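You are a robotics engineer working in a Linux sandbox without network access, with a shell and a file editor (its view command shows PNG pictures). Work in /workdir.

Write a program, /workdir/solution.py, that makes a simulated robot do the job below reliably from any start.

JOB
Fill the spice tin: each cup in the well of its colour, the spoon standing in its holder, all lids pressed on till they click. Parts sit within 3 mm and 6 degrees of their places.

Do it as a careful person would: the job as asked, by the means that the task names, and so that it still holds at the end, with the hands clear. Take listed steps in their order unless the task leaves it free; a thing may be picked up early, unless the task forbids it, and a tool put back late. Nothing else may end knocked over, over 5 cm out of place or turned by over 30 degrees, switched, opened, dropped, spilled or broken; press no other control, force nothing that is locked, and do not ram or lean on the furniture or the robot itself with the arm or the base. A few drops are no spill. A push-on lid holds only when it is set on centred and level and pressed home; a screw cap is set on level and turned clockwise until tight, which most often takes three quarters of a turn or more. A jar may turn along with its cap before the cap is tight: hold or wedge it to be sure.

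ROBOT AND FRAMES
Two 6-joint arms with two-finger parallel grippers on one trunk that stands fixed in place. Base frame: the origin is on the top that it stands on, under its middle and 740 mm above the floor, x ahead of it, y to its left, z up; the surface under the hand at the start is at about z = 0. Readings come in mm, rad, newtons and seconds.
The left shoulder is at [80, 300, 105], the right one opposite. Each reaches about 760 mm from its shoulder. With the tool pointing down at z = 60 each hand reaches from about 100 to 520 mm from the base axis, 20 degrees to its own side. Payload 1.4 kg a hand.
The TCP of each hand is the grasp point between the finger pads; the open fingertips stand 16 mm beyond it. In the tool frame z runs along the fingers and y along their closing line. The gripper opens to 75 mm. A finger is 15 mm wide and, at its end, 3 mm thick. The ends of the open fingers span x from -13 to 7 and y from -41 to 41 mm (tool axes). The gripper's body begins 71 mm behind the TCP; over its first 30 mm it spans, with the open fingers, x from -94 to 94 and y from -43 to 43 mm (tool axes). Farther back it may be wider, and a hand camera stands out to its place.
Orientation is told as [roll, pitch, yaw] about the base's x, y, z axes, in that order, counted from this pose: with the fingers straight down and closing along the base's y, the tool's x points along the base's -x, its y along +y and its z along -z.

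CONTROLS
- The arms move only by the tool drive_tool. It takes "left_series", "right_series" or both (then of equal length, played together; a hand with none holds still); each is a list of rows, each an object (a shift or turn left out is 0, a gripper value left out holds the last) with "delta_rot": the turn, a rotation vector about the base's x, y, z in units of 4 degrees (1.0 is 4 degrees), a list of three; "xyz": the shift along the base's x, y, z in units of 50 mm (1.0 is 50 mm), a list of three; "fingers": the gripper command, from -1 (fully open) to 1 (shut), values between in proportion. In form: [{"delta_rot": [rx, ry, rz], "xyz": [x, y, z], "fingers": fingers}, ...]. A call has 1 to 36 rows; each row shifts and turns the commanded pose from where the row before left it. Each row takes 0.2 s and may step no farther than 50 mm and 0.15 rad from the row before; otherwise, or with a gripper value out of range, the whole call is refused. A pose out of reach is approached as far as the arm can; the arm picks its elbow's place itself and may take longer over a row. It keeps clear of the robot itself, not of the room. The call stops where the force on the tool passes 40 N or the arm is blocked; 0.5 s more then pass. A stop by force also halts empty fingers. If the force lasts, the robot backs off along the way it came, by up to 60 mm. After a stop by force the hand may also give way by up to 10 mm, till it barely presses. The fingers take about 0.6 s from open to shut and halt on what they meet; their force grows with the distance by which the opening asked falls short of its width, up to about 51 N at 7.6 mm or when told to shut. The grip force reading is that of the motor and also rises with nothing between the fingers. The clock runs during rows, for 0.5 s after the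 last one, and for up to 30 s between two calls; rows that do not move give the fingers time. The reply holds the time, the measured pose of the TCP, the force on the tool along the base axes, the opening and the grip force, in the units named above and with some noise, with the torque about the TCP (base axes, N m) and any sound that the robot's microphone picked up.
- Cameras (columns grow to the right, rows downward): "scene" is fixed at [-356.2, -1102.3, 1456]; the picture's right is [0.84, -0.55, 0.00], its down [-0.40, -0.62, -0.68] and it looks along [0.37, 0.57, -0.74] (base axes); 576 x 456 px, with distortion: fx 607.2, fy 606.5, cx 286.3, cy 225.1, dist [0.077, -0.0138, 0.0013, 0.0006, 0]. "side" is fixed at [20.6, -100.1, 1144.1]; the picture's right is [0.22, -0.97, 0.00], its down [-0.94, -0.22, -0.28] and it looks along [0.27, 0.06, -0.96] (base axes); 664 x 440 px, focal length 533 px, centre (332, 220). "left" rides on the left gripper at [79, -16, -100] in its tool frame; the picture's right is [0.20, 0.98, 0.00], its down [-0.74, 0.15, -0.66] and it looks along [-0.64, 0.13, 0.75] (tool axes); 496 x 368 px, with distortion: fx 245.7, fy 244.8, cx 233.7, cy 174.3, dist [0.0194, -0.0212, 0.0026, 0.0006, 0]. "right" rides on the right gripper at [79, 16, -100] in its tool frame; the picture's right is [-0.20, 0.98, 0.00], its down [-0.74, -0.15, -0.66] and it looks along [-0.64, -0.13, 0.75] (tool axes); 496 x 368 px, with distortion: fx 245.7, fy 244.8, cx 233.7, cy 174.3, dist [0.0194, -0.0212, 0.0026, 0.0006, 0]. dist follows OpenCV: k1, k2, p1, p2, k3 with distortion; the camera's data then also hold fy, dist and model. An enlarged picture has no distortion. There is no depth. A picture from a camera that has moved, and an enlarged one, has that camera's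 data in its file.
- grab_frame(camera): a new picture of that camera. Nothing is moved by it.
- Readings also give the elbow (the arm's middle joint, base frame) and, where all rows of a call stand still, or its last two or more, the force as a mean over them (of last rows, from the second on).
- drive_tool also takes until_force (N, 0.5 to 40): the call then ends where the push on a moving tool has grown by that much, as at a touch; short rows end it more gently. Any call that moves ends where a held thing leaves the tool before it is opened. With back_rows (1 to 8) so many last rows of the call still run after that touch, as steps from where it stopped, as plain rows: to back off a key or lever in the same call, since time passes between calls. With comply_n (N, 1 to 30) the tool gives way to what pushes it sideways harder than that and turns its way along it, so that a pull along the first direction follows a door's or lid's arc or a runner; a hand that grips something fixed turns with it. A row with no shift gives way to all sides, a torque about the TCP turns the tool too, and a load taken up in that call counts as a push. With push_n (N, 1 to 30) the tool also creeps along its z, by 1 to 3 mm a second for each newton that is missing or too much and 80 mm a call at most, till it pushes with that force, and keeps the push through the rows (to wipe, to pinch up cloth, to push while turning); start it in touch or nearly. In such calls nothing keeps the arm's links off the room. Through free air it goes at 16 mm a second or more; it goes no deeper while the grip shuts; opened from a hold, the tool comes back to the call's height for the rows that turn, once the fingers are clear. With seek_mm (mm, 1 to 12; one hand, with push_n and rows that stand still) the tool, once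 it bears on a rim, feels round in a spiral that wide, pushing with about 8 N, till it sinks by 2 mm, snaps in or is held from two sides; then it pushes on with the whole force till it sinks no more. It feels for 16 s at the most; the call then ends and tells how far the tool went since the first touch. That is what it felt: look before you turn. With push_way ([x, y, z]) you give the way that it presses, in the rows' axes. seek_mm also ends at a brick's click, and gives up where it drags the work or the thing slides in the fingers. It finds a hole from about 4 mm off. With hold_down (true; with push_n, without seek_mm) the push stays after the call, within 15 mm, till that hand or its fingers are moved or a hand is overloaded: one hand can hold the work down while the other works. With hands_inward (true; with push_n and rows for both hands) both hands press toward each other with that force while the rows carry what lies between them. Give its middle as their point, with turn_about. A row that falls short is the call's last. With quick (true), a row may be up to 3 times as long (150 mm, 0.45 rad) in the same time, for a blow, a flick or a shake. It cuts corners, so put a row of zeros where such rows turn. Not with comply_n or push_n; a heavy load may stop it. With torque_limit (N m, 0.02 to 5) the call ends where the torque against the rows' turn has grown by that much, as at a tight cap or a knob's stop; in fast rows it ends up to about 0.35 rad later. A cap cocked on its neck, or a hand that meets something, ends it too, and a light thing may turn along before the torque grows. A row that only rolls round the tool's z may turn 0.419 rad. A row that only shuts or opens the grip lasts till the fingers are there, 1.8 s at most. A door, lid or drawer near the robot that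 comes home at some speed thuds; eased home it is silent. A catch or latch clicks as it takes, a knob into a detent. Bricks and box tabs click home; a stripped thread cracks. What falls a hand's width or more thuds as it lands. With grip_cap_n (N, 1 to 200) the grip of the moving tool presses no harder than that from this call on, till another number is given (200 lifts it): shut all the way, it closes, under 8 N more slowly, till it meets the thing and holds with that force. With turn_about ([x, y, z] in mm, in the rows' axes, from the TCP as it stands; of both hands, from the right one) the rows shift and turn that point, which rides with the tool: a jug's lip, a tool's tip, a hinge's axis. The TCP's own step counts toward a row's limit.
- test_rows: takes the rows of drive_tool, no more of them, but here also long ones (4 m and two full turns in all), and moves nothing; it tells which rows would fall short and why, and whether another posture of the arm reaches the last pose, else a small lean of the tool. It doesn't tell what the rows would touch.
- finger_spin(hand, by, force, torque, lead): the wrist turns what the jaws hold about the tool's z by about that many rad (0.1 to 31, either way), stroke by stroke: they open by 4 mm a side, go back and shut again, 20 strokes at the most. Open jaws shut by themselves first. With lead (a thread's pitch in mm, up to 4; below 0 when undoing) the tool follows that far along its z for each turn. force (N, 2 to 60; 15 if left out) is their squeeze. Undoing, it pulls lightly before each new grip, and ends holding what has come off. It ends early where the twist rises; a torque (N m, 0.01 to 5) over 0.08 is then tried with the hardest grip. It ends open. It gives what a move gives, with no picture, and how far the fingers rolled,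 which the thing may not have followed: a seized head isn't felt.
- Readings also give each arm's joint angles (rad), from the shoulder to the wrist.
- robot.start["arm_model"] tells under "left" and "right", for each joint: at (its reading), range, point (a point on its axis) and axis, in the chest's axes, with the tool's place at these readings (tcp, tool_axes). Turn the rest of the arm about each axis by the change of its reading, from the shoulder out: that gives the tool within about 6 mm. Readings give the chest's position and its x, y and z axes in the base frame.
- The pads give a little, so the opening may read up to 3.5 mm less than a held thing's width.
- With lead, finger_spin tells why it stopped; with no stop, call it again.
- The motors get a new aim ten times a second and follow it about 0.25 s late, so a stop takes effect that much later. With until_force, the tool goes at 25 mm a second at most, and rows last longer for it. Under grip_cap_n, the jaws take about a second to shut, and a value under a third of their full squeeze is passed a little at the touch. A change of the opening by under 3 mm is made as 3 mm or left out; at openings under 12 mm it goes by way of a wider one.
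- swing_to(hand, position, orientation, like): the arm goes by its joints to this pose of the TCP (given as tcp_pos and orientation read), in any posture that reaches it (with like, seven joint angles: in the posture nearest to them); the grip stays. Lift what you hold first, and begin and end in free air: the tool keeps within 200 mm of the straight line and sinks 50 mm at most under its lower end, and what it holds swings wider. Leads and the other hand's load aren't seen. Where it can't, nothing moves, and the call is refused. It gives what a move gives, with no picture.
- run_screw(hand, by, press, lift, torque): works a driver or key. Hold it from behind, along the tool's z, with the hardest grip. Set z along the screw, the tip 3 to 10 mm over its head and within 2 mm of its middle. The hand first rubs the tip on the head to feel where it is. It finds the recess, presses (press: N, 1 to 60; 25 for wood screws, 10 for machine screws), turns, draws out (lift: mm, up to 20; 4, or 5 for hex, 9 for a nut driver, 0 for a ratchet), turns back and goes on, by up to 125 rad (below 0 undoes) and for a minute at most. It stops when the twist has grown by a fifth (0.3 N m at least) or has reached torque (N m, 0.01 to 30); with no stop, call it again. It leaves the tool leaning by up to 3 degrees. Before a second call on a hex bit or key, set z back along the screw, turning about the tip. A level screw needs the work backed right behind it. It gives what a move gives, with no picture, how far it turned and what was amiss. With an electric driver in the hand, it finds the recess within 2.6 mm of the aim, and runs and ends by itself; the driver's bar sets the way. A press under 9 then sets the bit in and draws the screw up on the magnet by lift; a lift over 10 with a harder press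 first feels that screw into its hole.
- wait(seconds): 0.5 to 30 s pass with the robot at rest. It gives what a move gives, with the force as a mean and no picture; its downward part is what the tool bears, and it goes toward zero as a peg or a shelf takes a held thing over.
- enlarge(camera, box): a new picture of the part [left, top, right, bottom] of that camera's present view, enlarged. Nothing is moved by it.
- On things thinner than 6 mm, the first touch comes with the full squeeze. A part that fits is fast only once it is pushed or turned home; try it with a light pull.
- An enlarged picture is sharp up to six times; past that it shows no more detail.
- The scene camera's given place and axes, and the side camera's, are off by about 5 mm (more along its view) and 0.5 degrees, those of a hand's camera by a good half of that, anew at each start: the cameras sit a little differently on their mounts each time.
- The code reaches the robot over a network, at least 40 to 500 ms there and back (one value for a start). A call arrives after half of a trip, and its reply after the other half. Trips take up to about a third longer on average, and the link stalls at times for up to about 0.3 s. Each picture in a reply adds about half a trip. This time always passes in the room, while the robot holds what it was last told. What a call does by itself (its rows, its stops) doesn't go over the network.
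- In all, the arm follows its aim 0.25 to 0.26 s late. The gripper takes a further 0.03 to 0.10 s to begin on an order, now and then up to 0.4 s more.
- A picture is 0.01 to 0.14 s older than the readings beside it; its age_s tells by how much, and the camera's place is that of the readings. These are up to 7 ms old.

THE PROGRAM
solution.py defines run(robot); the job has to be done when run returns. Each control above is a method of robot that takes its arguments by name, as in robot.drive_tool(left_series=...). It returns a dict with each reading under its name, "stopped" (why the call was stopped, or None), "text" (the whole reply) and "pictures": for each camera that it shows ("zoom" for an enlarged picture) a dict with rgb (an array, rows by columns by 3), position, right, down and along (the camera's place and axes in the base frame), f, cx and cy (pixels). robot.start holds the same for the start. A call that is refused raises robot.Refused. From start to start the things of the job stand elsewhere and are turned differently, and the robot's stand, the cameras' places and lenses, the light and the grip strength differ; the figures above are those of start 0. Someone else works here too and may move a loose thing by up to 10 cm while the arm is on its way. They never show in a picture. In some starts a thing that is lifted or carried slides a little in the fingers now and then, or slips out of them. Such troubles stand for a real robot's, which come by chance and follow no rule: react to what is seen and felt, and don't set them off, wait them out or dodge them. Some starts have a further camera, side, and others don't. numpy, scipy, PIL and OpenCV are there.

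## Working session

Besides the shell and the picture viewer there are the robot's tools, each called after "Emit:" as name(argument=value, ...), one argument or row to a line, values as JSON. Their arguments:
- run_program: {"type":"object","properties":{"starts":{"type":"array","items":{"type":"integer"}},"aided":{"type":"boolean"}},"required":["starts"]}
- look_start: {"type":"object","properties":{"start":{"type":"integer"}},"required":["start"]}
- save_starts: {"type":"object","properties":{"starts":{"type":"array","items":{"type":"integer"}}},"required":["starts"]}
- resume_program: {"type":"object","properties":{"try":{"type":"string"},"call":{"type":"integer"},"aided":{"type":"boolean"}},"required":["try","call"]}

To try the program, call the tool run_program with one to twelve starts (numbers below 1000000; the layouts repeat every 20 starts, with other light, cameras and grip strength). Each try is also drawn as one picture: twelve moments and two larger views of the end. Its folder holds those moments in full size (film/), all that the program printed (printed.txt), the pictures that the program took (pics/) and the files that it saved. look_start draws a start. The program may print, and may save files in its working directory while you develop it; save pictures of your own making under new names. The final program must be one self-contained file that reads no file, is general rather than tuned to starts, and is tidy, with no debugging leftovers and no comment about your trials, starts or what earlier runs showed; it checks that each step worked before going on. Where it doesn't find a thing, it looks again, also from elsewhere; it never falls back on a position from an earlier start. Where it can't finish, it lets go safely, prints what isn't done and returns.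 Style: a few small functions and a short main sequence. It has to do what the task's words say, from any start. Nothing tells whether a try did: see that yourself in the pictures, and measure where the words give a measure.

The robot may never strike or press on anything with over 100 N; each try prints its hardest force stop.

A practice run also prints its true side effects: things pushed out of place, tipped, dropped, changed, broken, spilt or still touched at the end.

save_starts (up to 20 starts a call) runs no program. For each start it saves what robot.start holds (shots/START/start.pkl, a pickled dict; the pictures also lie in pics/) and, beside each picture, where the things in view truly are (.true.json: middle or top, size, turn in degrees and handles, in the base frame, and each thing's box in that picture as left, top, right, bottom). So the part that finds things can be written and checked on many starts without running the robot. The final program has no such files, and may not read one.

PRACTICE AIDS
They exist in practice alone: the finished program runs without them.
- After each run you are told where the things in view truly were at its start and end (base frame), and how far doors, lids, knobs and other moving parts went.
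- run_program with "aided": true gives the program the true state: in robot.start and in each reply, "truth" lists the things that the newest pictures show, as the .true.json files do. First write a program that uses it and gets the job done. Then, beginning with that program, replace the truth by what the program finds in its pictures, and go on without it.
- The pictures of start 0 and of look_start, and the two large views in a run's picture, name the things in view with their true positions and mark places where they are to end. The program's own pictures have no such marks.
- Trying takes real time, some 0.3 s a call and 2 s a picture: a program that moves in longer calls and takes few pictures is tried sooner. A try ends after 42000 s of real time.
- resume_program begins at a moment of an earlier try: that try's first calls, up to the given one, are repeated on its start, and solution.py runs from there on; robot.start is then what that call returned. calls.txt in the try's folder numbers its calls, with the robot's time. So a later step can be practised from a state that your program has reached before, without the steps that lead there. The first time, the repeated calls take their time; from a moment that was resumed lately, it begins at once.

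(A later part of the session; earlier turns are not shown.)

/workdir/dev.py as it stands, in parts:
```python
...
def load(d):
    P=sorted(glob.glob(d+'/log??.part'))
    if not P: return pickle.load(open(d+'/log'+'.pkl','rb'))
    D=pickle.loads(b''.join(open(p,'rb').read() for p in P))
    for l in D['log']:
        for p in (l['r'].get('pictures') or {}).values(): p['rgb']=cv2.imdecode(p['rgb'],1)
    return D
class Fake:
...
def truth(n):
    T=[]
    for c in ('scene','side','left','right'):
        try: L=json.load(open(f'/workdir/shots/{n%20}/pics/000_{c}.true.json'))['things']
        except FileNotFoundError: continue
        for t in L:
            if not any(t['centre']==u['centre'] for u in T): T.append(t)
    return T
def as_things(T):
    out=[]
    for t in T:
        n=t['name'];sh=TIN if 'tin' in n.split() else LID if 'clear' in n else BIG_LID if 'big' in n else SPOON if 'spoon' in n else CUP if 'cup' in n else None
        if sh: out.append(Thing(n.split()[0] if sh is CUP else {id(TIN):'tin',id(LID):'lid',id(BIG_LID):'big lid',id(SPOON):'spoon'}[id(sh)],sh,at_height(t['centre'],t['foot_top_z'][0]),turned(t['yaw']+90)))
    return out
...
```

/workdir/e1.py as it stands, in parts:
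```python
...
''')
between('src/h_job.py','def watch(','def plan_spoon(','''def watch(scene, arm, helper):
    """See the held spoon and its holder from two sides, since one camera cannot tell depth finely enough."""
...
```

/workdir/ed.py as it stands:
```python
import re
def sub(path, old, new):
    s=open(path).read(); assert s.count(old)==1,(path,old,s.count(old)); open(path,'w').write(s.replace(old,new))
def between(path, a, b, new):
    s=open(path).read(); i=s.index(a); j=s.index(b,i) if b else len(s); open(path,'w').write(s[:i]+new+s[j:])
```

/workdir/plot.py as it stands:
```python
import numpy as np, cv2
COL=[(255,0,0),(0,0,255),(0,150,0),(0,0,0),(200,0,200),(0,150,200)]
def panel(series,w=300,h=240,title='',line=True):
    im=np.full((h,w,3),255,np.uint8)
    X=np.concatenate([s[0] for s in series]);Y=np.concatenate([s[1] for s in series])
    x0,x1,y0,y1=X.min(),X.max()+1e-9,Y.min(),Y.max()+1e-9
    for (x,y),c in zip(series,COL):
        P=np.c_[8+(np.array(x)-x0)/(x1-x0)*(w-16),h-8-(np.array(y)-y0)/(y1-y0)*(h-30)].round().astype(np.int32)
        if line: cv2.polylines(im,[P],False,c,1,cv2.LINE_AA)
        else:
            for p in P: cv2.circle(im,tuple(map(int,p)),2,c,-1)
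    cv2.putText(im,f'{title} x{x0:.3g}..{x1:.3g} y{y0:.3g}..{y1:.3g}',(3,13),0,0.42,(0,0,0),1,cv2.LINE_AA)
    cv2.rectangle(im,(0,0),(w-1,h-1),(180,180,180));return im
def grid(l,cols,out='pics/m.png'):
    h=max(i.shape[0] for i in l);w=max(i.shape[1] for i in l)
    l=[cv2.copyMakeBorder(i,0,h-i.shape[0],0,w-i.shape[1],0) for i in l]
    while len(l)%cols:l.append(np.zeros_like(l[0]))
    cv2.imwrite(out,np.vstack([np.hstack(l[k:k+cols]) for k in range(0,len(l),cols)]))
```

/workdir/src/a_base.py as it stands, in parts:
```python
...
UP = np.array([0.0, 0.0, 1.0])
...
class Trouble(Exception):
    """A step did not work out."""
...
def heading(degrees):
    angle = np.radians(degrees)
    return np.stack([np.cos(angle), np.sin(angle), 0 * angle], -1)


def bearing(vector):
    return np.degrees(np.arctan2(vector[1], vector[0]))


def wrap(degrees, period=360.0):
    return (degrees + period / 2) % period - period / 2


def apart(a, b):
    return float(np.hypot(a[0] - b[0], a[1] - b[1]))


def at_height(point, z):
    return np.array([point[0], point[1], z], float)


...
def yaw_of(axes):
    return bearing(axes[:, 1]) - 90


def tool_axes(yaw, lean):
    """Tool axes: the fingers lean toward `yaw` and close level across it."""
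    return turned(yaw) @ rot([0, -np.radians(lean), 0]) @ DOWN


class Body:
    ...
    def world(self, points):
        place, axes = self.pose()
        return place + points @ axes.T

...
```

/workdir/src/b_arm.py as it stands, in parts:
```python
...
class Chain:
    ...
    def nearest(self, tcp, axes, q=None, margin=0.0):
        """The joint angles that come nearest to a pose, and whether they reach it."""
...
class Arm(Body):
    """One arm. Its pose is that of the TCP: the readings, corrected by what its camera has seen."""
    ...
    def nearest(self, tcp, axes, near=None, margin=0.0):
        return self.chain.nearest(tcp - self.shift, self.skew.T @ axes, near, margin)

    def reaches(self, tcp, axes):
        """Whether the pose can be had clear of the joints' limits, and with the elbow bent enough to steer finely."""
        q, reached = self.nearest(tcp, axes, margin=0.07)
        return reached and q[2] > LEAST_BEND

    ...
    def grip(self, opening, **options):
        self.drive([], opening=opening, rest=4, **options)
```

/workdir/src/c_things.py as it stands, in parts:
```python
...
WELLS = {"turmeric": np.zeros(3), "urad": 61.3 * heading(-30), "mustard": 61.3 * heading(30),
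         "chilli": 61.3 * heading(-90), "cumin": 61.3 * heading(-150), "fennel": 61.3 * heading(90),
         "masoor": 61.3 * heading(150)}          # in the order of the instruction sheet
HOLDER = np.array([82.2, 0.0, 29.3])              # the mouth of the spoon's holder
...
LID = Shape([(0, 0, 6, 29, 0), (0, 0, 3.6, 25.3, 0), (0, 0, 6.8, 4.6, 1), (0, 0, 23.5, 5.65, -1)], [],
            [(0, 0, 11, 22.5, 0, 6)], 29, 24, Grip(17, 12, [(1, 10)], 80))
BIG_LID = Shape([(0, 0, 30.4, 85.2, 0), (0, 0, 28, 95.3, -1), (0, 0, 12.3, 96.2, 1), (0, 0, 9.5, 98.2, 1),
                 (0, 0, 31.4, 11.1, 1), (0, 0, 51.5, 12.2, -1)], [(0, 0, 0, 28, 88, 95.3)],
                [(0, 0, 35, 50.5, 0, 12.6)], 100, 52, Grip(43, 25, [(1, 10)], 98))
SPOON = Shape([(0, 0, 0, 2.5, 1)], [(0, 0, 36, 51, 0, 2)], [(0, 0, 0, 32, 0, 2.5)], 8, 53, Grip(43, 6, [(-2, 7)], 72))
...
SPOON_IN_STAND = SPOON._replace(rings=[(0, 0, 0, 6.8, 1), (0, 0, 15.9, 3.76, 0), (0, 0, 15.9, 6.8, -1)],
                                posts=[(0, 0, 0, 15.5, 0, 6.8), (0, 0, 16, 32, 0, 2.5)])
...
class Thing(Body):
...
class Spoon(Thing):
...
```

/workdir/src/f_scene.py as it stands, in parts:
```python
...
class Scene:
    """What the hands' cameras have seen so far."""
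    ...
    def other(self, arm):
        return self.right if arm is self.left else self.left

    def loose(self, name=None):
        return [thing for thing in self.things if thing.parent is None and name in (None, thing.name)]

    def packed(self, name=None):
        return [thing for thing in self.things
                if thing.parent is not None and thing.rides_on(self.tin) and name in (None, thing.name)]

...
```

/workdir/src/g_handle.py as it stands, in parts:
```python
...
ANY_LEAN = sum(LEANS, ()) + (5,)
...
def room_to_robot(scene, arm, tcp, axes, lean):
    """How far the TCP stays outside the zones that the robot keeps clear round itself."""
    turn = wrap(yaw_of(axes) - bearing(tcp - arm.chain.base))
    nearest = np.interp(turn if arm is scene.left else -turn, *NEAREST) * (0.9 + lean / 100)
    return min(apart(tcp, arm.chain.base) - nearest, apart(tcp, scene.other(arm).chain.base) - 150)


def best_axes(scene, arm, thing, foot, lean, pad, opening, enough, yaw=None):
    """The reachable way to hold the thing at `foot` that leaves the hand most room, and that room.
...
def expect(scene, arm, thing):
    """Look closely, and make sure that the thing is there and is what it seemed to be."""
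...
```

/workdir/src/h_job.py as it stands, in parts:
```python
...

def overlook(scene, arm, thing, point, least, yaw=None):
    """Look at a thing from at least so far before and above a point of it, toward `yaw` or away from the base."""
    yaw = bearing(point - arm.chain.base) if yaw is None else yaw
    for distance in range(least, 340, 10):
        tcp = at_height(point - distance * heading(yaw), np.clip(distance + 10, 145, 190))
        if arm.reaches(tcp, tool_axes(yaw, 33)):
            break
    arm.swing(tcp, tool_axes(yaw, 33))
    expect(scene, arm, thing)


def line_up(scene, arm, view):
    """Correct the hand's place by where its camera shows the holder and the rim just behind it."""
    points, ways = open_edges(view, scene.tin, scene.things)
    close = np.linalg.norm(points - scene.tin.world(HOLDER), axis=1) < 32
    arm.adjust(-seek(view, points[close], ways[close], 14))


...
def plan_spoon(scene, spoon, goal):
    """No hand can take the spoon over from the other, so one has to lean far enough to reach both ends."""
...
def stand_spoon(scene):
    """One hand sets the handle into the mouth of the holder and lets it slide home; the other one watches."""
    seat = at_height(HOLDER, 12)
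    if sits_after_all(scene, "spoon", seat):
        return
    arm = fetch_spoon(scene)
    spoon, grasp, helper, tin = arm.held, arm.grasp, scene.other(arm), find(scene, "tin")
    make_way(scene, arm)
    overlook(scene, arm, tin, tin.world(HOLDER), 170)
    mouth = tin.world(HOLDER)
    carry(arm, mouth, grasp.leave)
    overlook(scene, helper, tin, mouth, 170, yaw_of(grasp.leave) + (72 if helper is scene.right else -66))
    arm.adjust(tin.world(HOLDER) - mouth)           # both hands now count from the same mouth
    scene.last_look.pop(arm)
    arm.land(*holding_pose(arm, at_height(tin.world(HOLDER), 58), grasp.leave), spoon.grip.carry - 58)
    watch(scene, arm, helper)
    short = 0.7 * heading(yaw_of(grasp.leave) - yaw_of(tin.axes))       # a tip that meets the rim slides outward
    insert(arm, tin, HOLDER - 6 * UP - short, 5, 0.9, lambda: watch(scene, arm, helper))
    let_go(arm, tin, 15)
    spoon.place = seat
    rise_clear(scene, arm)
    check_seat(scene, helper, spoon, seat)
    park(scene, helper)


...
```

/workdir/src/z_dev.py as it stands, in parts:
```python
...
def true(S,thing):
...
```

```bash
cd /workdir && cat src/f_scene.py; ls *.py | tr '\n' ' '; python moved.py 035 2>&1 | tail -20; cat moved.py
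```

```text
# ---------------------------------------------------------------- what is where

FARTHEST = 515.0          # x of the hands' reach; what shows beyond it is drawn on the instruction sheet


class Scene:
    """What the hands' cameras have seen so far."""

    def __init__(self, robot):
        self.robot, self.things, self.tin = robot, [], None
        self.left, self.right = Arm(robot, "left"), Arm(robot, "right")
        self.spots = set()           # places on the table and the left tray where a thing can be stood
        self.last_seen = {}          # by name: where a thing that has been lost was last seen
        self.last_look = {}          # for each arm: its place, and where it saw which loose things

    def other(self, arm):
        return self.right if arm is self.left else self.left

    def loose(self, name=None):
        return [thing for thing in self.things if thing.parent is None and name in (None, thing.name)]

    def packed(self, name=None):
        return [thing for thing in self.things
                if thing.parent is not None and thing.rides_on(self.tin) and name in (None, thing.name)]

    def known(self, name):
        return [thing for thing in self.loose(name) if thing.proof]

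    def forget(self, thing):
        """Note that a thing is lost. A tin with something in it stays in the scene till it is seen again."""
        thing.proof, self.last_seen[thing.name] = 0, thing.pose()[0]
        if not (thing is self.tin and self.packed()):
            self.things.remove(thing)

    def frame(self, arm):
        return View(arm, self.robot.grab_frame(camera=arm.side)["pictures"][arm.side])

    def close_up(self, view, points):
        """An enlarged picture of the part of a view that holds the points, in a list; none if they fill the view."""
        pixels, size = view.pixels(points), np.array(view.size)
        half = size * max((np.ptp(pixels, axis=0) / size).max() / 2, 0.1)
        if half[0] > 0.4 * size[0]:
            return []
        middle = np.clip((pixels.min(0) + pixels.max(0)) / 2, half, size - half)
        box = [int(value) for value in np.r_[middle - half, middle + half]]
        return [View(view.parent, self.robot.enlarge(camera=view.parent.side, box=box)["pictures"]["zoom"])]

    def look(self, arm, closely=None):
        """Take a picture, bring the scene and the arm's pose up to date, and return the things that it shows."""
        arm.foresee()
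        view, before = self.frame(arm), poses(self.things + [arm])
        shown = self.spot(view)
        shown += [thing for thing in self.loose() if thing not in shown and (
            apart(arm.place, thing.place) < thing.shape.radius + 20 or (closely and closely.rides_on(thing)))]
        shown += self.packed() * (self.tin in shown) + [arm.held] * bool(arm.held)
        views = [view] + (self.close_up(view, closely.corners(12)) if closely in shown else [])
        main = closely if closely in self.loose() else self.tin
        if main in shown and main in before:
            support = self.best_fit(views, shown, main, before[main], 4 if main is closely else 1)
        else:
            support = fit(views, shown, self.freedom(arm, shown), self.things)
        seen = [thing for thing in shown if support[thing] > 0.4]
        if main in shown and main not in seen:          # that casts doubt on the rest
            seen = [thing for thing in seen if support[thing] > 0.6 or thing is arm.held]
        standing = [thing for thing in seen if thing.parent is None]
        put({body: pose for body, pose in before.items() if body not in seen + [arm] * bool(standing)})
        for thing in self.loose():
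            if thing in seen:
                thing.proof += support[thing]
            elif thing not in before or self.is_gone(thing, view, seen):
                self.forget(thing)
        self.tin = next(iter(self.loose("tin")), None)
        self.straighten(arm, standing)
        return seen

    def best_fit(self, views, shown, main, was, least):
        """Edges can be taken for each other: fit from at least so many guesses, and more while the match is poor."""
        view, arm, freedom = views[0], views[0].parent, self.freedom(views[0].parent, shown)

        def as_spotted(stretch):
            eye = view.pose()[0]
            arm.place = arm.place + UP * stretch * (eye - main.place)[2]
            for thing in set(shown) & set(self.loose()):
                thing.place = thing.place + at_height(stretch * (thing.place - eye), 0)

        def as_before(tilt):
            put({main: was, arm: (arm.place, rot(tilt) @ arm.axes)})
            shift = seek(brass_only(view) if main.name == "spoon" else view, *open_edges(view, main, self.things), 24)
            main.place, arm.place = main.place + at_height(shift, 0), arm.place - shift[2] * UP

        guesses = [(as_spotted, 0), (as_before, 0 * UP), (as_spotted, -0.07), (as_spotted, 0.07)]
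        start, results = poses(freedom), []
        for guess, amount in guesses + [(as_before, 0.05 * heading(way)) for way in range(0, 360, 90)]:
            put(start)
            guess(amount)
            support = fit(views, shown, freedom, self.things)
            results.append(((support[main] + np.mean(list(support.values()))) / 2, support, poses(freedom)))
            match, support, best = max(results, key=lambda result: result[0])
            if len(results) >= least and match > 0.55:
                break
        put(best)
        return support

    def freedom(self, arm, shown):
        """How unsure the turn and the place of the hand and of each shown thing are."""
        tilt = min(0.2 + 2 * arm.moved(), 4)
        freedom = {arm: ([tilt, tilt, 0], [0, 0, 2 * tilt])}
        for thing in shown:
            if thing is arm.held:
                freedom[thing.parent] = [1, 1.5, 1], [2, 0.7, 2]
            elif thing.parent is None:
                freedom[thing] = [0, 0, 3 * (thing.name in ("tin", "spoon"))], [6, 6, 0]
            elif not thing.seated:
                freedom[thing] = [3, 3, 0], [2, 2, 3]
            elif thing.shape is CUP:
                freedom[thing] = [0, 0, 0], [0.7, 0.7, 0]
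        return freedom

    def spot(self, view):
        """The loose things that a view seems to show, put where it shows them; new ones join the scene."""
        low, high = Plan(view, 12), Plan(view, 46)
        cups, filled = high.discs(27.2), [thing.name for thing in self.packed()]
        tin = spot_tin([each for each in low.discs(25.7) if each[0] not in filled]
                       + [each for each in cups if each[0] in filled])
        tin = tin or (self.tin and spot_rim(Plan(view, 50), self.tin))
        spotted = [self.enter(tin, 1000)] if tin else []
        self.tin = next(iter(self.loose("tin")), None)
        cups = [Thing(name, CUP, at_height(place, TRAY), light=light) for name, place, light in cups]
        for thing in cups + spot_small_things(low):
            top = thing.world(UP * thing.shape.height)[None]
            known = spotted + [each for each in self.things if each.parent or each is self.tin]
            if thing.place[0] < FARTHEST and not any(
                    each.overlaps(thing) or each.hides(top, low.eye, 3)[0] for each in known):
                spotted.append(self.enter(thing, 1000 if thing.name == "spoon" else 45))
        return spotted

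    def enter(self, thing, reach):
        """The known thing that a spotted one is, or else that one. A cup is named by its least shaded view."""
        for known in sorted(self.loose(), key=lambda each: apart(each.place, thing.place)):
            within = reach if known.name == thing.name else 28 * (known.shape is thing.shape)
            if apart(known.place, thing.place) < within:
                known.place, known.axes = at_height(thing.place, known.place[2]), thing.axes
                known.light, known.name = max((known.light, known.name), (thing.light, thing.name))
                return known
        self.things.append(thing)
        return thing

    def is_gone(self, thing, view, seen):
        """Whether a thing that the view does not show ought to have been in it."""
        points, eye = thing.corners(3), view.pose()[0]
        plain = (unit(eye - thing.place)[2] > 0.7 and view.shows(points).all()
                 and not any(each.hides(points, eye, 3).any() for each in self.things if each is not thing))
        return thing is not self.tin and (plain or any(each.overlaps(thing) for each in seen))

    def straighten(self, arm, seen):
        """Correct the hand's yaw by how standing things seem to drift sideways as it travels."""
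        was, places = self.last_look.get(arm, (None, {}))
        drifts = [thing.place - places[thing] for thing in seen if thing in places]
        if drifts and np.linalg.norm(np.median(drifts, axis=0)) < 4 + 0.1 * apart(arm.place, was):
            sideways = np.cross(UP, arm.place - was)
            gain = arm.yaw_doubt / (arm.yaw_doubt * sideways @ sideways + 3.0 ** 2)
            turn = rot(UP * gain * (sideways @ np.median(drifts, axis=0)))
            arm.yaw_doubt = arm.yaw_doubt * (1 - gain * sideways @ sideways) + 0.002 ** 2
            for body in [arm] + seen:
                body.place, body.axes = arm.place + turn @ (body.place - arm.place), turn @ body.axes
        arm.learn(min(sum(thing.shape.radius for thing in seen) / 100, 1))
        self.last_look[arm] = arm.place, {thing: thing.place for thing in seen}


an1.py an2.py an3.py an4.py base.py dev.py e1.py e2.py e3.py ed.py f1.py f2.py f3.py f4.py final_v1.py final_v2.py fl.py k1.py k2.py k3.py k4.py k5.py k6.py kin.py kin2.py mkstate.py mont.py moved.py ns.py o.py ov.py plot.py prof.py pv.py show.py solution.py state.py stats.py t1.py t10.py t11.py t12.py t13.py t14.py t15.py t16.py t17.py t18.py t19.py t2.py t20.py t21.py t22.py t23.py t24.py t25.py t26.py t27.py t28.py t29.py t3.py t4.py t5.py t6.py t7.py t8.py t9.py tr.py tt.py undefined.py unused.py vis.py why.py whyw.py whyw2.py x1.py x2.py x3.py x4.py x5.py x6.py x7.py x8.py Traceback (most recent call last):
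  File "/workdir/moved.py", line 4, in <module>
    d=load(f'runs/{run}');last=[];tcp=None
  File "/workdir/dev.py", line 6, in load
    if not P: return pickle.load(open(d+'/log'+'.pkl','rb'))
                                 ~~~~^^^^^^^^^^^^^^^^^^^^^^
FileNotFoundError: [Errno 2] No such file or directory: 'runs/035/log.pkl'
# things that jumped without a hand near (from aided logs)
from dev import *
for run in sys.argv[1:]:
    d=load(f'runs/{run}');last=[];tcp=None
    for i,l in enumerate(d['log']):
        r=l['r']
        if 'left_tcp_pos' in r: tcp=[r['left_tcp_pos'],r['right_tcp_pos']];t=r['time_s']
        if l['name']!='grab_frame' or 'truth' not in r: continue
        for u in r['truth']:
            c=np.array(u['centre']);same=[k for k in last if k[0]==u['name']]
            k=min(same,key=lambda k:apart(k[1],c),default=None)
            if k and (apart(k[1],c)<6): k[1]=c;k[2]=i+1;k[3]=u['yaw'];continue
            held=min(apart(c,h) for h in tcp)<30
            if k and i>30 and not held and c[2]<30 and not 'lid' in u['name'] or (k and not held and i>30 and c[2]<32): print(run,'call',k[2],'-',i+1,'t',round(t),u['name'],k[1],k[3],'->',c,u['yaw'],'hands',np.round(tcp).tolist())
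            if k and 'clear' not in u['name']: k[1]=c;k[2]=i+1;k[3]=u['yaw']
            else: last.append([u['name'],c,i+1,u['yaw']])
```

```bash
cd /workdir && cat dev.py; ls shots | tr '\n' ' '; ls shots/0 shots/0/pics; python - <<'E'
import json,glob
for s in range(20):
    T={}
    for f in glob.glob(f'shots/{s}/pics/*.true.json'):
        d=json.load(open(f))
        d=d if isinstance(d,list) else d.get('things',d)
        for u in d: T[(u['name'],tuple(u['centre']))]=u
    print(s,[(k[0][:9],k[1],round(u['yaw'])) for k,u in T.items() if any(w in k[0] for w in('tin','spoon','big'))], set(k[0] for k in T if 'cup' not in k[0]) if s==0 else '')
E
ls runs | sed 's/_start.*//' | sort | uniq -c | tr '\n' ' '
```

```text
import pickle,glob,json,sys,time
for _f in sorted(glob.glob('/workdir/src/[a-y]*.py')): exec(compile(open(_f).read(),_f,'exec'))
from plot import grid
def load(d):
    P=sorted(glob.glob(d+'/log??.part'))
    if not P: return pickle.load(open(d+'/log'+'.pkl','rb'))
    D=pickle.loads(b''.join(open(p,'rb').read() for p in P))
    for l in D['log']:
        for p in (l['r'].get('pictures') or {}).values(): p['rgb']=cv2.imdecode(p['rgb'],1)
    return D
class Fake:
    def __init__(s,start): s.start=start
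def frames(run,tag=None):
    """yield (arms, side, picture, entry) along a Spy log"""
    d=load(f'/workdir/runs/{run}');F=Fake(d['start']);A={s:Arm(F,s) for s in('left','right')}
    for l in d['log']:
        r=l['r']
        if 'left_tcp_pos' in r:
            for a in A.values(): a.read(r)
        if r.get('pictures') and (tag is None or l['tag']==tag): yield A,l['kw']['camera'],list(r['pictures'].values())[0],l
def overlay(view,things,s=2,gamma=.7,others=()):
    im=cv2.resize((255*view.rgb**gamma).astype(np.uint8)[...,::-1],None,fx=s,fy=s,interpolation=cv2.INTER_CUBIC)
    for t in things:
        P,_=open_edges(view,t,list(things)+list(others))
        for u in view.pixels(P): cv2.circle(im,(int(round((u[0]+.5)*s-.5)),int(round((u[1]+.5)*s-.5))),1 if s>2 else 0,(0,255,0),-1)
    cs,_=cv2.findContours(cv2.resize(view.free,None,fx=s,fy=s).astype(np.uint8),cv2.RETR_LIST,cv2.CHAIN_APPROX_SIMPLE);cv2.drawContours(im,cs,-1,(255,0,255),1)
    return im
def truth(n):
    T=[]
    for c in ('scene','side','left','right'):
        try: L=json.load(open(f'/workdir/shots/{n%20}/pics/000_{c}.true.json'))['things']
        except FileNotFoundError: continue
        for t in L:
            if not any(t['centre']==u['centre'] for u in T): T.append(t)
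    return T
def as_things(T):
    out=[]
    for t in T:
        n=t['name'];sh=TIN if 'tin' in n.split() else LID if 'clear' in n else BIG_LID if 'big' in n else SPOON if 'spoon' in n else CUP if 'cup' in n else None
        if sh: out.append(Thing(n.split()[0] if sh is CUP else {id(TIN):'tin',id(LID):'lid',id(BIG_LID):'big lid',id(SPOON):'spoon'}[id(sh)],sh,at_height(t['centre'],t['foot_top_z'][0]),turned(t['yaw']+90)))
    return out
np.set_printoptions(precision=2,suppress=True,linewidth=170)
0 1 10 11 12 13 14 15 16 17 18 19 2 3 4 5 6 7 8 9 shots/0:
pics
start.pkl

shots/0/pics:
000_left.json
000_left.png
000_left.true.json
000_right.json
000_right.png
000_right.true.json
000_scene.json
000_scene.png
000_scene.true.json
000_side.json
000_side.png
000_side.true.json
0 [('round spi', (377.0, -86.0, 25.0), -84), ('little br', (447.0, 369.0, 30.0), -90)] {'little brass spoon', 'round spice tin'}
1 [('round spi', (345.0, -199.0, 25.0), -89), ('little br', (412.0, 263.0, 30.0), -89)] 
2 [('round spi', (393.0, -106.0, 25.0), -80), ('little br', (450.0, 373.0, 30.0), -88)] 
3 [('round spi', (388.0, -107.0, 25.0), -91), ('little br', (445.0, 349.0, 30.0), -89)] 
4 [('round spi', (361.0, -272.0, 25.0), -89), ('little br', (447.0, 208.0, 30.0), -88)] 
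5 [('round spi', (378.0, -204.0, 25.0), -92), ('little br', (468.0, 253.0, 30.0), -90)] 
6 [('round spi', (384.0, -300.0, 25.0), -88), ('little br', (439.0, 176.0, 30.0), -87)] 
7 [('round spi', (332.0, -100.0, 25.0), -90), ('little br', (408.0, 353.0, 30.0), -94)] 
8 [('round spi', (406.0, -83.0, 25.0), -88), ('little br', (449.0, 377.0, 30.0), -88)] 
9 [('round spi', (404.0, -248.0, 25.0), -88), ('little br', (464.0, 210.0, 30.0), -92)] 
10 [('round spi', (312.0, -303.0, 25.0), -87), ('little br', (418.0, 153.0, 30.0), -90)] 
11 [('round spi', (400.0, -115.0, 25.0), -98), ('little br', (451.0, 371.0, 30.0), -88)] 
12 [('round spi', (375.0, -151.0, 25.0), -96), ('little br', (455.0, 309.0, 30.0), -95)] 
13 [('round spi', (359.0, -201.0, 25.0), -79), ('little br', (456.0, 272.0, 30.0), -90), ('big windo', (352.0, -569.0, 30.0), -87)] 
14 [('round spi', (385.0, -101.0, 25.0), -89), ('big windo', (355.0, -460.0, 30.0), -88)] 
15 [('round spi', (383.0, -100.0, 25.0), -87), ('little br', (442.0, 367.0, 30.0), -86)] 
16 [('round spi', (402.0, -98.0, 25.0), -90), ('big windo', (338.0, -446.0, 30.0), -91)] 
17 [('round spi', (407.0, -197.0, 25.0), -90), ('little br', (468.0, 253.0, 30.0), -90)] 
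18 [('round spi', (382.0, -113.0, 25.0), -92), ('little br', (443.0, 346.0, 30.0), -90)] 
19 [('round spi', (310.0, -105.0, 25.0), -85), ('little br', (398.0, 365.0, 30.0), -91)] 
      1 002       1 003       2 004       1 005       1 006       1 007      12 008       1 009       1 010       1 011       1 012       1 013       1 014       2 015       2 016       1 017       1 018       1 019       3 020       2 021       4 022       4 023       4 024       6 025       1 026       1 027       6 028       6 029       6 030       6 031       1 032      10 033       6 034       8 035       4 036      10 037 
```

```bash
cd /workdir && R=$(ls runs | grep -E '^0(2[2-9]|3[015])_' | while read r; do ls runs/$r/log* >/dev/null 2>&1 && echo $r; done); echo $R | wc -w; nproc; echo $R | tr ' ' '\n' | timeout 550 xargs -P 6 -n 1 python moved.py 2>/dev/null | grep -v clear | sed 's/hands.*//' | awk '{print}' | cut -c1-150 | sort > /tmp/moves.txt; wc -l /tmp/moves.txt; grep -E 'tin|big|spoon' /tmp/moves.txt | head -40
```

```text
35
2
28 /tmp/moves.txt
025_start39 call 114 - 118 t 204 little brass spoon [397. 366. 132.] -66.0 -> [412. 347.  18.] 133.0 
029_start25 call 230 - 234 t 264 round spice tin [ 378. -204.   25.] -92.0 -> [ 402. -231.   25.] -91.0 
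029_start25 call 234 - 237 t 268 round spice tin [ 402. -231.   25.] -91.0 -> [ 410. -231.   25.] -95.0 
029_start25 call 243 - 247 t 284 round spice tin [ 410. -231.   25.] -95.0 -> [ 418. -239.   25.] -96.0 
029_start25 call 251 - 257 t 296 round spice tin [ 418. -239.   25.] -96.0 -> [ 414. -233.   25.] -95.0 
029_start25 call 257 - 261 t 303 round spice tin [ 414. -233.   25.] -95.0 -> [ 421. -241.   25.] -96.0 
029_start25 call 265 - 271 t 315 round spice tin [ 421. -241.   25.] -96.0 -> [ 415. -234.   25.] -95.0 
029_start25 call 303 - 307 t 352 round spice tin [ 415. -234.   25.] -95.0 -> [ 412. -220.   25.] -98.0 
029_start37 call 119 - 123 t 182 round spice tin [ 406. -197.   25.] -90.0 -> [ 400. -192.   25.] -91.0 
```

```bash
cd /workdir && grep -vE 'tin|big|spoon' /tmp/moves.txt; python - <<'E'
import re,glob
for f in sorted(glob.glob('runs/0[23]*/')):
    pass
E
ls runs/037_start119 runs/033_start100; head -c 600 runs/037_start119/printed.txt
```

```text
029_start22 call 345 - 348 t 690 cumin cup [169. -34.  21.] -124.0 -> [115.  24.  21.] -122.0 
029_start29 call 175 - 178 t 322 urad cup [ 174. -189.   21.] -135.0 -> [ 146. -252.   21.] -135.0 
029_start29 call 66 - 80 t 147 urad cup [355. 123.  25.] -92.0 -> [359. 132.  25.] -89.0 
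029_start39 call 129 - 132 t 202 cumin cup [288.  92.  25.] -91.0 -> [313.  76.  25.] -91.0 
030_start29 call 150 - 154 t 262 urad cup [355. 123.  25.] -92.0 -> [269. 152.  25.] -95.0 
030_start29 call 365 - 368 t 665 fennel cup [245. -55.  96.] -134.0 -> [ 169. -145.   28.] 176.0 
030_start29 call 41 - 412 t 784 grey tray [ 372. -565.    6.] -90.0 -> [361.  77.  10.] -92.0 
030_start29 call 412 - 415 t 791 grey tray [361.  77.  10.] -92.0 -> [ 372. -565.    6.] -90.0 
030_start29 call 440 - 453 t 892 grey tray [ 372. -565.    6.] -90.0 -> [361.  77.  10.] -92.0 
030_start29 call 489 - 492 t 1005 grey tray [361.  77.  10.] -92.0 -> [ 372. -565.    6.] -90.0 
030_start29 call 521 - 534 t 1115 grey tray [ 372. -565.    6.] -90.0 -> [361.  77.  10.] -92.0 
030_start29 call 570 - 573 t 1228 grey tray [361.  77.  10.] -92.0 -> [ 372. -565.    6.] -90.0 
030_start29 call 602 - 615 t 1336 grey tray [ 372. -565.    6.] -90.0 -> [361.  77.  10.] -92.0 
030_start29 call 651 - 654 t 1449 grey tray [361.  77.  10.] -92.0 -> [ 372. -565.    6.] -90.0 
030_start29 call 683 - 696 t 1560 grey tray [ 372. -565.    6.] -90.0 -> [361.  77.  10.] -92.0 
030_start29 call 732 - 735 t 1673 grey tray [361.  77.  10.] -92.0 -> [ 372. -565.    6.] -90.0 
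031_start23 call 287 - 290 t 579 chilli cup [181. -48.  21.] -135.0 -> [127. -11.  21.] -139.0 
031_start35 call 152 - 155 t 252 turmeric cup [185. -41.  21.] -153.0 -> [101.   6.  21.] -153.0 
035_start102 call 140 - 143 t 219 turmeric cup [170. -36.  21.] -157.0 -> [220. -86.  21.] -161.0 
runs/033_start100:
calls.txt
film
film.png
pics
printed.txt
solution.py

runs/037_start119:
calls.txt
film
film.png
pics
printed.txt
solution.py
Trouble with the spoon: the right hand cannot reach [ -30. -178.  190.]
Trouble with the spoon: the right hand cannot reach [ -28. -176.  190.]
Trouble with the spoon: the right hand cannot reach [ -29. -176.  190.]
Trouble with the spoon: the right hand cannot reach [ -30. -176.  190.]
Trouble with the spoon: the right hand cannot reach [ -30. -177.  190.]
Trouble with the spoon: the right hand cannot reach [ -30. -177.  190.]
Not done: the spoon, the turmeric cup, the urad cup, the mustard cup, the chilli cup, the cumin cup, the fennel cup, the masoor cup, the lid of the turmeric cup, the li
```

```bash
cd /workdir && cat > t30.py <<'E'
# offline planning check with the tin moved
from dev import *
def note(*a): pass
class Stop(Exception): pass
def setup(n,move):
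    F=Fake(pickle.load(open(f'shots/{n}/start.pkl','rb')))
    S=Scene(F);S.things=as_things(truth(n));S.tin=tin=S.loose('tin')[0]
    S.things=[t for t in S.things if t.name not in('spoon','big lid')]
    f,m,c=(S.loose(k)[0] for k in('fennel','mustard','cumin'))
    sp=Spoon('spoon',SPOON_IN_STAND,at_height(f.place+2*(c.place-m.place),4),f.axes);S.things.append(sp)
    mid=sorted([t for t in S.loose('lid') if t.place[1]<tin.place[1]],key=lambda t:t.place[0])[1]
    S.things.append(Thing('big lid',BIG_LID,at_height(mid.place+[0,-175,0],4)))
    tin.place=tin.place+[*move,0]
    for t in S.things:t.proof=1
    return S
def probe(S,arm,*a):
    got=[]
    def swing(tcp,axes,**k):
        got.append((tcp,axes));raise Stop
    arm.swing=swing
    try: overlook(S,arm,*a)
    except Stop: return got[0] if arm.reaches(*got[0]) and room_to_robot(S,arm,*got[0],33)>-15 else None
    except Trouble: return None
def check(n,move):
    S=setup(n,move);tin=S.tin;bad=[];info=''
    if min(apart(tin.place,a.chain.base) for a in(S.left,S.right))<96+45: return None
    sp=S.loose('spoon')[0];mouth=tin.world(HOLDER)
    try:
        g=plan_spoon(S,sp,tin.world(HOLDER-10*UP));h=S.other(g.arm)
        if probe(S,g.arm,tin,mouth,170) is None: bad.append('own look')
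        p=probe(S,h,tin,mouth,170,*HELP(S,g,h))
        if p is None: bad.append('helper')
        else: info=f'{g.arm.side} lean {g.lean} yaw {yaw_of(g.leave):.0f} helper {wrap(yaw_of(p[1])):.0f} d {apart(p[0],mouth):.0f} room {room_to_robot(S,h,*p,33):.0f}'
    except Trouble: bad.append('spoon')
    S.things.remove(sp);sp=Spoon('spoon',SPOON,at_height(HOLDER,12),parent=tin);S.things.append(sp)
    def can(thing,goal):
        return any(best_axes(S,S.right,thing,goal,lean,np.array([x,0,z]),thing.grip.width+5,6)[1]>0.5 for lean in ANY_LEAN for x,z in thing.grip.pads)
    for k in WELLS:
        cup=S.loose(k)[0]
        if not can(cup,tin.world(WELLS[k]+4*UP)): bad.append(k)
        cup.parent,cup.place=tin,WELLS[k]+4*UP
    for k in WELLS:
        lid=S.loose('lid')[0];cup=S.packed(k)[0]
        if not can(lid,cup.world(37*UP)): bad.append('lid '+k)
        lid.parent,lid.place=cup,37*UP
    if not can(S.loose('big lid')[0],tin.world(41*UP)): bad.append('big')
    return tin.place[:2],bad,info
HELP=lambda S,g,h:(yaw_of(g.leave)+(72 if h is S.right else -66),)
if __name__=='__main__':
    for n in map(int,sys.argv[1:]):
        for move in [(-98,0),(-70,0),(-40,0),(0,0),(40,0)]:
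            r=check(n,move)
            if r: print(n,move,*r,flush=True)
E
(timeout 560 python t30.py 0 1 4 6 7 9 > /tmp/a.txt & timeout 560 python t30.py 10 12 13 17 19 8 > /tmp/b.txt; wait); cat /tmp/a.txt /tmp/b.txt
```

```text
0 (-98, 0) [279. -86.] [] left lean 20 yaw -51 helper 21 d 170 room 85
0 (-70, 0) [307. -86.] [] left lean 25 yaw -49 helper 23 d 170 room 64
0 (-40, 0) [337. -86.] [] left lean 30 yaw -34 helper 38 d 170 room 30
0 (0, 0) [377. -86.] [] left lean 35 yaw -31 helper 41 d 170 room 72
0 (40, 0) [417. -86.] [] left lean 40 yaw -23 helper 49 d 170 room 148
1 (-98, 0) [ 247. -199.] ['helper'] 
1 (-70, 0) [ 275. -199.] ['helper'] 
1 (-40, 0) [ 305. -199.] [] left lean 45 yaw -33 helper 39 d 170 room 25
1 (0, 0) [ 345. -199.] [] left lean 50 yaw -30 helper 42 d 170 room 84
1 (40, 0) [ 385. -199.] [] left lean 55 yaw -27 helper 45 d 170 room 130
4 (-98, 0) [ 263. -272.] ['helper'] 
4 (-70, 0) [ 291. -272.] ['helper'] 
4 (-40, 0) [ 321. -272.] ['own look'] right lean 55 yaw 5 helper -61 d 170 room 166
4 (0, 0) [ 361. -272.] [] right lean 55 yaw 4 helper -62 d 190 room 203
4 (40, 0) [ 401. -272.] [] right lean 55 yaw 4 helper -62 d 210 room 239
6 (-98, 0) [ 286. -300.] ['own look'] right lean 50 yaw 1 helper -65 d 170 room 135
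6 (-70, 0) [ 314. -300.] ['own look'] right lean 50 yaw 0 helper -66 d 170 room 159
6 (-40, 0) [ 344. -300.] ['own look'] right lean 50 yaw 0 helper -66 d 200 room 188
6 (0, 0) [ 384. -300.] [] right lean 50 yaw 0 helper -66 d 230 room 227
6 (40, 0) [ 424. -300.] [] right lean 50 yaw 0 helper -66 d 260 room 265
7 (-98, 0) [ 234. -100.] [] left lean 20 yaw -57 helper 15 d 170 room 39
7 (-70, 0) [ 262. -100.] [] left lean 20 yaw -55 helper 17 d 170 room 64
7 (-40, 0) [ 292. -100.] [] left lean 25 yaw -52 helper 20 d 170 room 54
7 (0, 0) [ 332. -100.] [] left lean 30 yaw -42 helper 30 d 170 room 13
7 (40, 0) [ 372. -100.] [] left lean 35 yaw -33 helper 39 d 170 room 59
9 (-98, 0) [ 306. -248.] ['helper'] 
9 (-70, 0) [ 334. -248.] [] left lean 55 yaw -69 helper 3 d 170 room -4
9 (-40, 0) [ 364. -248.] [] right lean 55 yaw 8 helper -58 d 170 room 206
9 (0, 0) [ 404. -248.] [] right lean 55 yaw 7 helper -59 d 190 room 243
9 (40, 0) [ 444. -248.] [] right lean 55 yaw 7 helper -59 d 220 room 278
10 (-98, 0) [ 214. -303.] ['own look', 'cumin', 'masoor', 'lid cumin', 'lid masoor'] right lean 40 yaw -6 helper -72 d 170 room 95
10 (-70, 0) [ 242. -303.] ['own look', 'lid cumin', 'lid masoor'] right lean 40 yaw 0 helper -66 d 170 room 99
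10 (-40, 0) [ 272. -303.] ['own look'] right lean 40 yaw 0 helper -66 d 170 room 123
10 (0, 0) [ 312. -303.] ['own look'] right lean 40 yaw 0 helper -66 d 180 room 158
10 (40, 0) [ 352. -303.] ['own look'] right lean 40 yaw 0 helper -66 d 210 room 197
12 (-98, 0) [ 277. -151.] ['helper'] 
12 (-70, 0) [ 305. -151.] ['helper'] 
12 (-40, 0) [ 335. -151.] [] left lean 40 yaw -34 helper 38 d 170 room 21
12 (0, 0) [ 375. -151.] [] left lean 45 yaw -31 helper 41 d 170 room 81
12 (40, 0) [ 415. -151.] [] left lean 50 yaw -34 helper 38 d 170 room 103Traceback (most recent call last):
  File "/workdir/t30.py", line 52, in <module>
    r=check(n,move)
  File "/workdir/t30.py", line 43, in check
    lid=S.loose('lid')[0];cup=S.packed(k)[0]
        ~~~~~~~~~~~~~~^^^
IndexError: list index out of range
```

```bash
cd /workdir && python - <<'E'
from ed import *
between('src/h_job.py','def overlook(','def line_up(','''def overlook(scene, arm, thing, point, least, yaws=None):
    """Look at a thing from at least so far before and above a point of it, toward the first of `yaws` that will do."""
    yaws = bearing(point - arm.chain.base) + np.array([0, 25, -25, 50, -50]) if yaws is None else yaws
    for yaw, distance in itertools.product(yaws, range(least, 340, 10)):
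        tcp = at_height(point - distance * heading(yaw), np.clip(distance + 10, 145, 190))
        if arm.reaches(tcp, tool_axes(yaw, 33)):
            arm.swing(tcp, tool_axes(yaw, 33))
            return expect(scene, arm, thing)
    raise Trouble(f"the {arm.side} hand cannot get a view of the {thing.name}")


''')
sub('src/h_job.py','''    overlook(scene, helper, tin, mouth, 170, yaw_of(grasp.leave) + (72 if helper is scene.right else -66))
''','''    across = np.arange(72, 135, 12) if helper is scene.right else -np.arange(66, 105, 12)
    overlook(scene, helper, tin, mouth, 170, yaw_of(grasp.leave) + across)
''')
sub('t30.py',"HELP=lambda S,g,h:(yaw_of(g.leave)+(72 if h is S.right else -66),)","HELP=lambda S,g,h:(yaw_of(g.leave)+(np.arange(72,135,12) if h is S.right else -np.arange(66,105,12)),)")
sub('t30.py'," and room_to_robot(S,arm,*got[0],33)>-15","")
sub('t30.py',"room {room_to_robot(S,h,*p,33):.0f}","tcp {p[0].round()} q {h.nearest(*p)[0]}")
sub('t30.py',"lid=S.loose('lid')[0];","lid=(S.loose('lid') or [Thing('lid',LID,0*UP)])[0];")
E
grep -n -A12 'def overlook' src/h_job.py | head -16
(timeout 500 python t30.py 1 4 9 12 > /tmp/a.txt & timeout 500 python t30.py 10 13 17 19 > /tmp/b.txt; wait); cat /tmp/a.txt /tmp/b.txt | grep -v '(40, 0)'; python - <<'E'
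from dev import *
F=Fake(pickle.load(open('shots/0/start.pkl','rb')));print(Arm(F,'right').chain.limits)
E
```

```text
126:def overlook(scene, arm, thing, point, least, yaws=None):
127-    """Look at a thing from at least so far before and above a point of it, toward the first of `yaws` that will do."""
128-    yaws = bearing(point - arm.chain.base) + np.array([0, 25, -25, 50, -50]) if yaws is None else yaws
129-    for yaw, distance in itertools.product(yaws, range(least, 340, 10)):
130-        tcp = at_height(point - distance * heading(yaw), np.clip(distance + 10, 145, 190))
131-        if arm.reaches(tcp, tool_axes(yaw, 33)):
132-            arm.swing(tcp, tool_axes(yaw, 33))
133-            return expect(scene, arm, thing)
134-    raise Trouble(f"the {arm.side} hand cannot get a view of the {thing.name}")
135-
136-
137-def line_up(scene, arm, view):
138-    """Correct the hand's place by where its camera shows the holder and the rim just behind it."""
1 (-98, 0) [ 247. -199.] [] left lean 35 yaw -56 helper 16 d 170 tcp [ 166. -246.  180.] q [ 0.63 -0.89  2.13  1.35  1.75  0.29]
1 (-70, 0) [ 275. -199.] [] left lean 40 yaw -41 helper 31 d 170 tcp [ 211. -285.  180.] q [-0.12 -0.73  2.1   1.3   1.23 -0.57]
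1 (-40, 0) [ 305. -199.] [] left lean 45 yaw -33 helper 39 d 170 tcp [ 256. -305.  180.] q [-0.25 -0.51  2.01  1.27  1.12 -0.85]
1 (0, 0) [ 345. -199.] [] left lean 50 yaw -30 helper 42 d 170 tcp [ 302. -312.  180.] q [-0.24 -0.32  1.9   1.21  1.1  -0.89]
4 (-98, 0) [ 263. -272.] [] left lean 50 yaw -63 helper 9 d 170 tcp [ 177. -296.  180.] q [-0.06 -0.9   2.14  1.34  1.46 -0.18]
4 (-70, 0) [ 291. -272.] [] left lean 55 yaw -67 helper 5 d 170 tcp [ 204. -285.  180.] q [ 0.12 -0.81  2.13  1.25  1.59  0.03]
4 (-40, 0) [ 321. -272.] [] right lean 55 yaw 5 helper -61 d 170 tcp [ 321. -122.  180.] q [ 1.01  0.57  0.93  1.07  1.54 -0.05]
4 (0, 0) [ 361. -272.] [] right lean 55 yaw 4 helper -62 d 190 tcp [ 353. -103.  190.] q [ 0.93  0.61  0.82  1.14  1.49 -0.12]
9 (-98, 0) [ 306. -248.] [] left lean 50 yaw -59 helper 13 d 170 tcp [ 223. -284.  180.] q [ 0.04 -0.74  2.12  1.2   1.47 -0.16]
9 (-70, 0) [ 334. -248.] [] left lean 55 yaw -69 helper 3 d 170 tcp [ 246. -255.  180.] q [ 0.31 -0.63  2.09  1.13  1.71  0.22]
9 (-40, 0) [ 364. -248.] [] right lean 55 yaw 8 helper -58 d 170 tcp [ 356. -101.  180.] q [ 0.93  0.58  0.91  1.08  1.53 -0.07]
9 (0, 0) [ 404. -248.] [] right lean 55 yaw 7 helper -59 d 190 tcp [387. -83. 190.] q [ 0.84  0.65  0.76  1.17  1.47 -0.15]
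12 (-98, 0) [ 277. -151.] [] left lean 35 yaw -39 helper 33 d 170 tcp [ 216. -252.  180.] q [ 0.17 -0.72  2.11  1.22  1.35 -0.35]
12 (-70, 0) [ 305. -151.] [] left lean 35 yaw -43 helper 29 d 170 tcp [ 239. -243.  180.] q [ 0.23 -0.65  2.09  1.14  1.42 -0.24]
12 (-40, 0) [ 335. -151.] [] left lean 40 yaw -34 helper 38 d 170 tcp [ 282. -264.  180.] q [ 0.02 -0.46  2.    1.12  1.24 -0.56]
12 (0, 0) [ 375. -151.] [] left lean 45 yaw -31 helper 41 d 170 tcp [ 328. -271.  180.] q [-0.02 -0.27  1.88  1.09  1.2  -0.65]
10 (-98, 0) [ 214. -303.] ['own look', 'cumin', 'masoor', 'lid cumin', 'lid masoor'] right lean 40 yaw -6 helper -72 d 170 tcp [ 243. -137.  180.] q [ 1.17  0.46  1.1   1.01  1.52 -0.07]
10 (-70, 0) [ 242. -303.] ['lid cumin', 'lid masoor'] right lean 40 yaw 0 helper -66 d 170 tcp [ 254. -144.  180.] q [1.16 0.51 1.03 1.03 1.58 0.01]
10 (-40, 0) [ 272. -303.] [] right lean 40 yaw 0 helper -66 d 170 tcp [ 284. -144.  180.] q [ 1.1   0.58  0.92  1.07  1.54 -0.04]
10 (0, 0) [ 312. -303.] [] right lean 40 yaw 0 helper -66 d 180 tcp [ 320. -135.  190.] q [ 1.02  0.66  0.73  1.18  1.5  -0.11]
13 (-98, 0) [ 261. -201.] [] left lean 35 yaw -60 helper 12 d 170 tcp [ 175. -221.  180.] q [ 0.82 -0.78  2.11  1.32  1.89  0.53]
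13 (-70, 0) [ 289. -201.] [] left lean 40 yaw -57 helper 15 d 170 tcp [ 205. -228.  180.] q [ 0.56 -0.74  2.11  1.21  1.74  0.26]
13 (-40, 0) [ 319. -201.] [] left lean 45 yaw -55 helper 17 d 170 tcp [ 237. -235.  180.] q [ 0.37 -0.65  2.09  1.12  1.61  0.06]
13 (0, 0) [ 359. -201.] [] left lean 50 yaw -52 helper 20 d 170 tcp [ 280. -244.  180.] q [ 0.22 -0.51  2.04  1.04  1.5  -0.11]
17 (-98, 0) [ 309. -197.] [] left lean 45 yaw -32 helper 40 d 170 tcp [ 260. -306.  180.] q [-0.24 -0.49  2.    1.26  1.12 -0.85]
17 (-70, 0) [ 337. -197.] [] left lean 45 yaw -54 helper 18 d 170 tcp [ 257. -249.  180.] q [ 0.23 -0.6   2.08  1.09  1.53 -0.07]
17 (-40, 0) [ 367. -197.] [] left lean 50 yaw -40 helper 32 d 170 tcp [ 305. -287.  180.] q [-0.08 -0.38  1.96  1.09  1.24 -0.56]
17 (0, 0) [ 407. -197.] [] left lean 55 yaw -37 helper 35 d 170 tcp [ 350. -294.  180.] q [-0.1  -0.2   1.83  1.06  1.21 -0.62]
19 (-98, 0) [ 212. -105.] [] left lean 15 yaw -66 helper 18 d 170 tcp [ 133. -152.  180.] q [ 1.41 -0.58  2.03  1.39  2.07  1.01]
19 (-70, 0) [ 240. -105.] [] left lean 20 yaw -57 helper 15 d 170 tcp [ 158. -143.  180.] q [ 1.26 -0.53  2.02  1.31  2.04  0.91]
19 (-40, 0) [ 270. -105.] [] left lean 25 yaw -48 helper 24 d 170 tcp [ 197. -168.  180.] q [ 0.9  -0.62  2.08  1.16  1.82  0.41]
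19 (0, 0) [ 310. -105.] [] left lean 30 yaw -38 helper 34 d 170 tcp [ 251. -192.  180.] q [ 0.49 -0.54  2.05  1.06  1.52 -0.09]
[[-2.58  3.02]
 [-1.54  2.06]
 [ 0.03  3.05]
 [-1.54  1.54]
 [ 0.03  3.11]
 [-2.06  2.06]]
```

```bash
cd /workdir && grep -n -i -B6 -A2 'force' runs/037_start116/calls.txt | cut -c1-260 | head -30; head -5 runs/037_start116/calls.txt | cut -c1-250; cat pv.py
```

```text
1 2.4 s drive_tool
2 6.4 s drive_tool
3 6.4 s grab_frame
4 9.2 s drive_tool
5 9.3 s grab_frame
"""pv.py RUN lo hi [pattern] [cols] [scale]: montage of a try's pictures"""
import sys,glob,cv2,os
from plot import grid
run=sys.argv[1].replace('s','_start');lo,hi=int(sys.argv[2]),int(sys.argv[3]);pat=sys.argv[4] if len(sys.argv)>4 else ''
F=sorted((int(os.path.basename(f).split('_')[0]),f) for f in glob.glob(f'runs/{run}/pics/*{pat}*.png'));out=[]
for n,f in F:
    if lo<=n<=hi:
        im=cv2.imread(f);s=float(sys.argv[6]) if len(sys.argv)>6 else 1;im=cv2.resize(im,None,fx=s,fy=s,interpolation=cv2.INTER_AREA);cv2.putText(im,str(n),(5,18),0,.6,(0,0,255),2);out.append(im)
print(len(out));grid(out[:24],int(sys.argv[5]) if len(sys.argv)>5 else 4,'pics/m.jpg')
```

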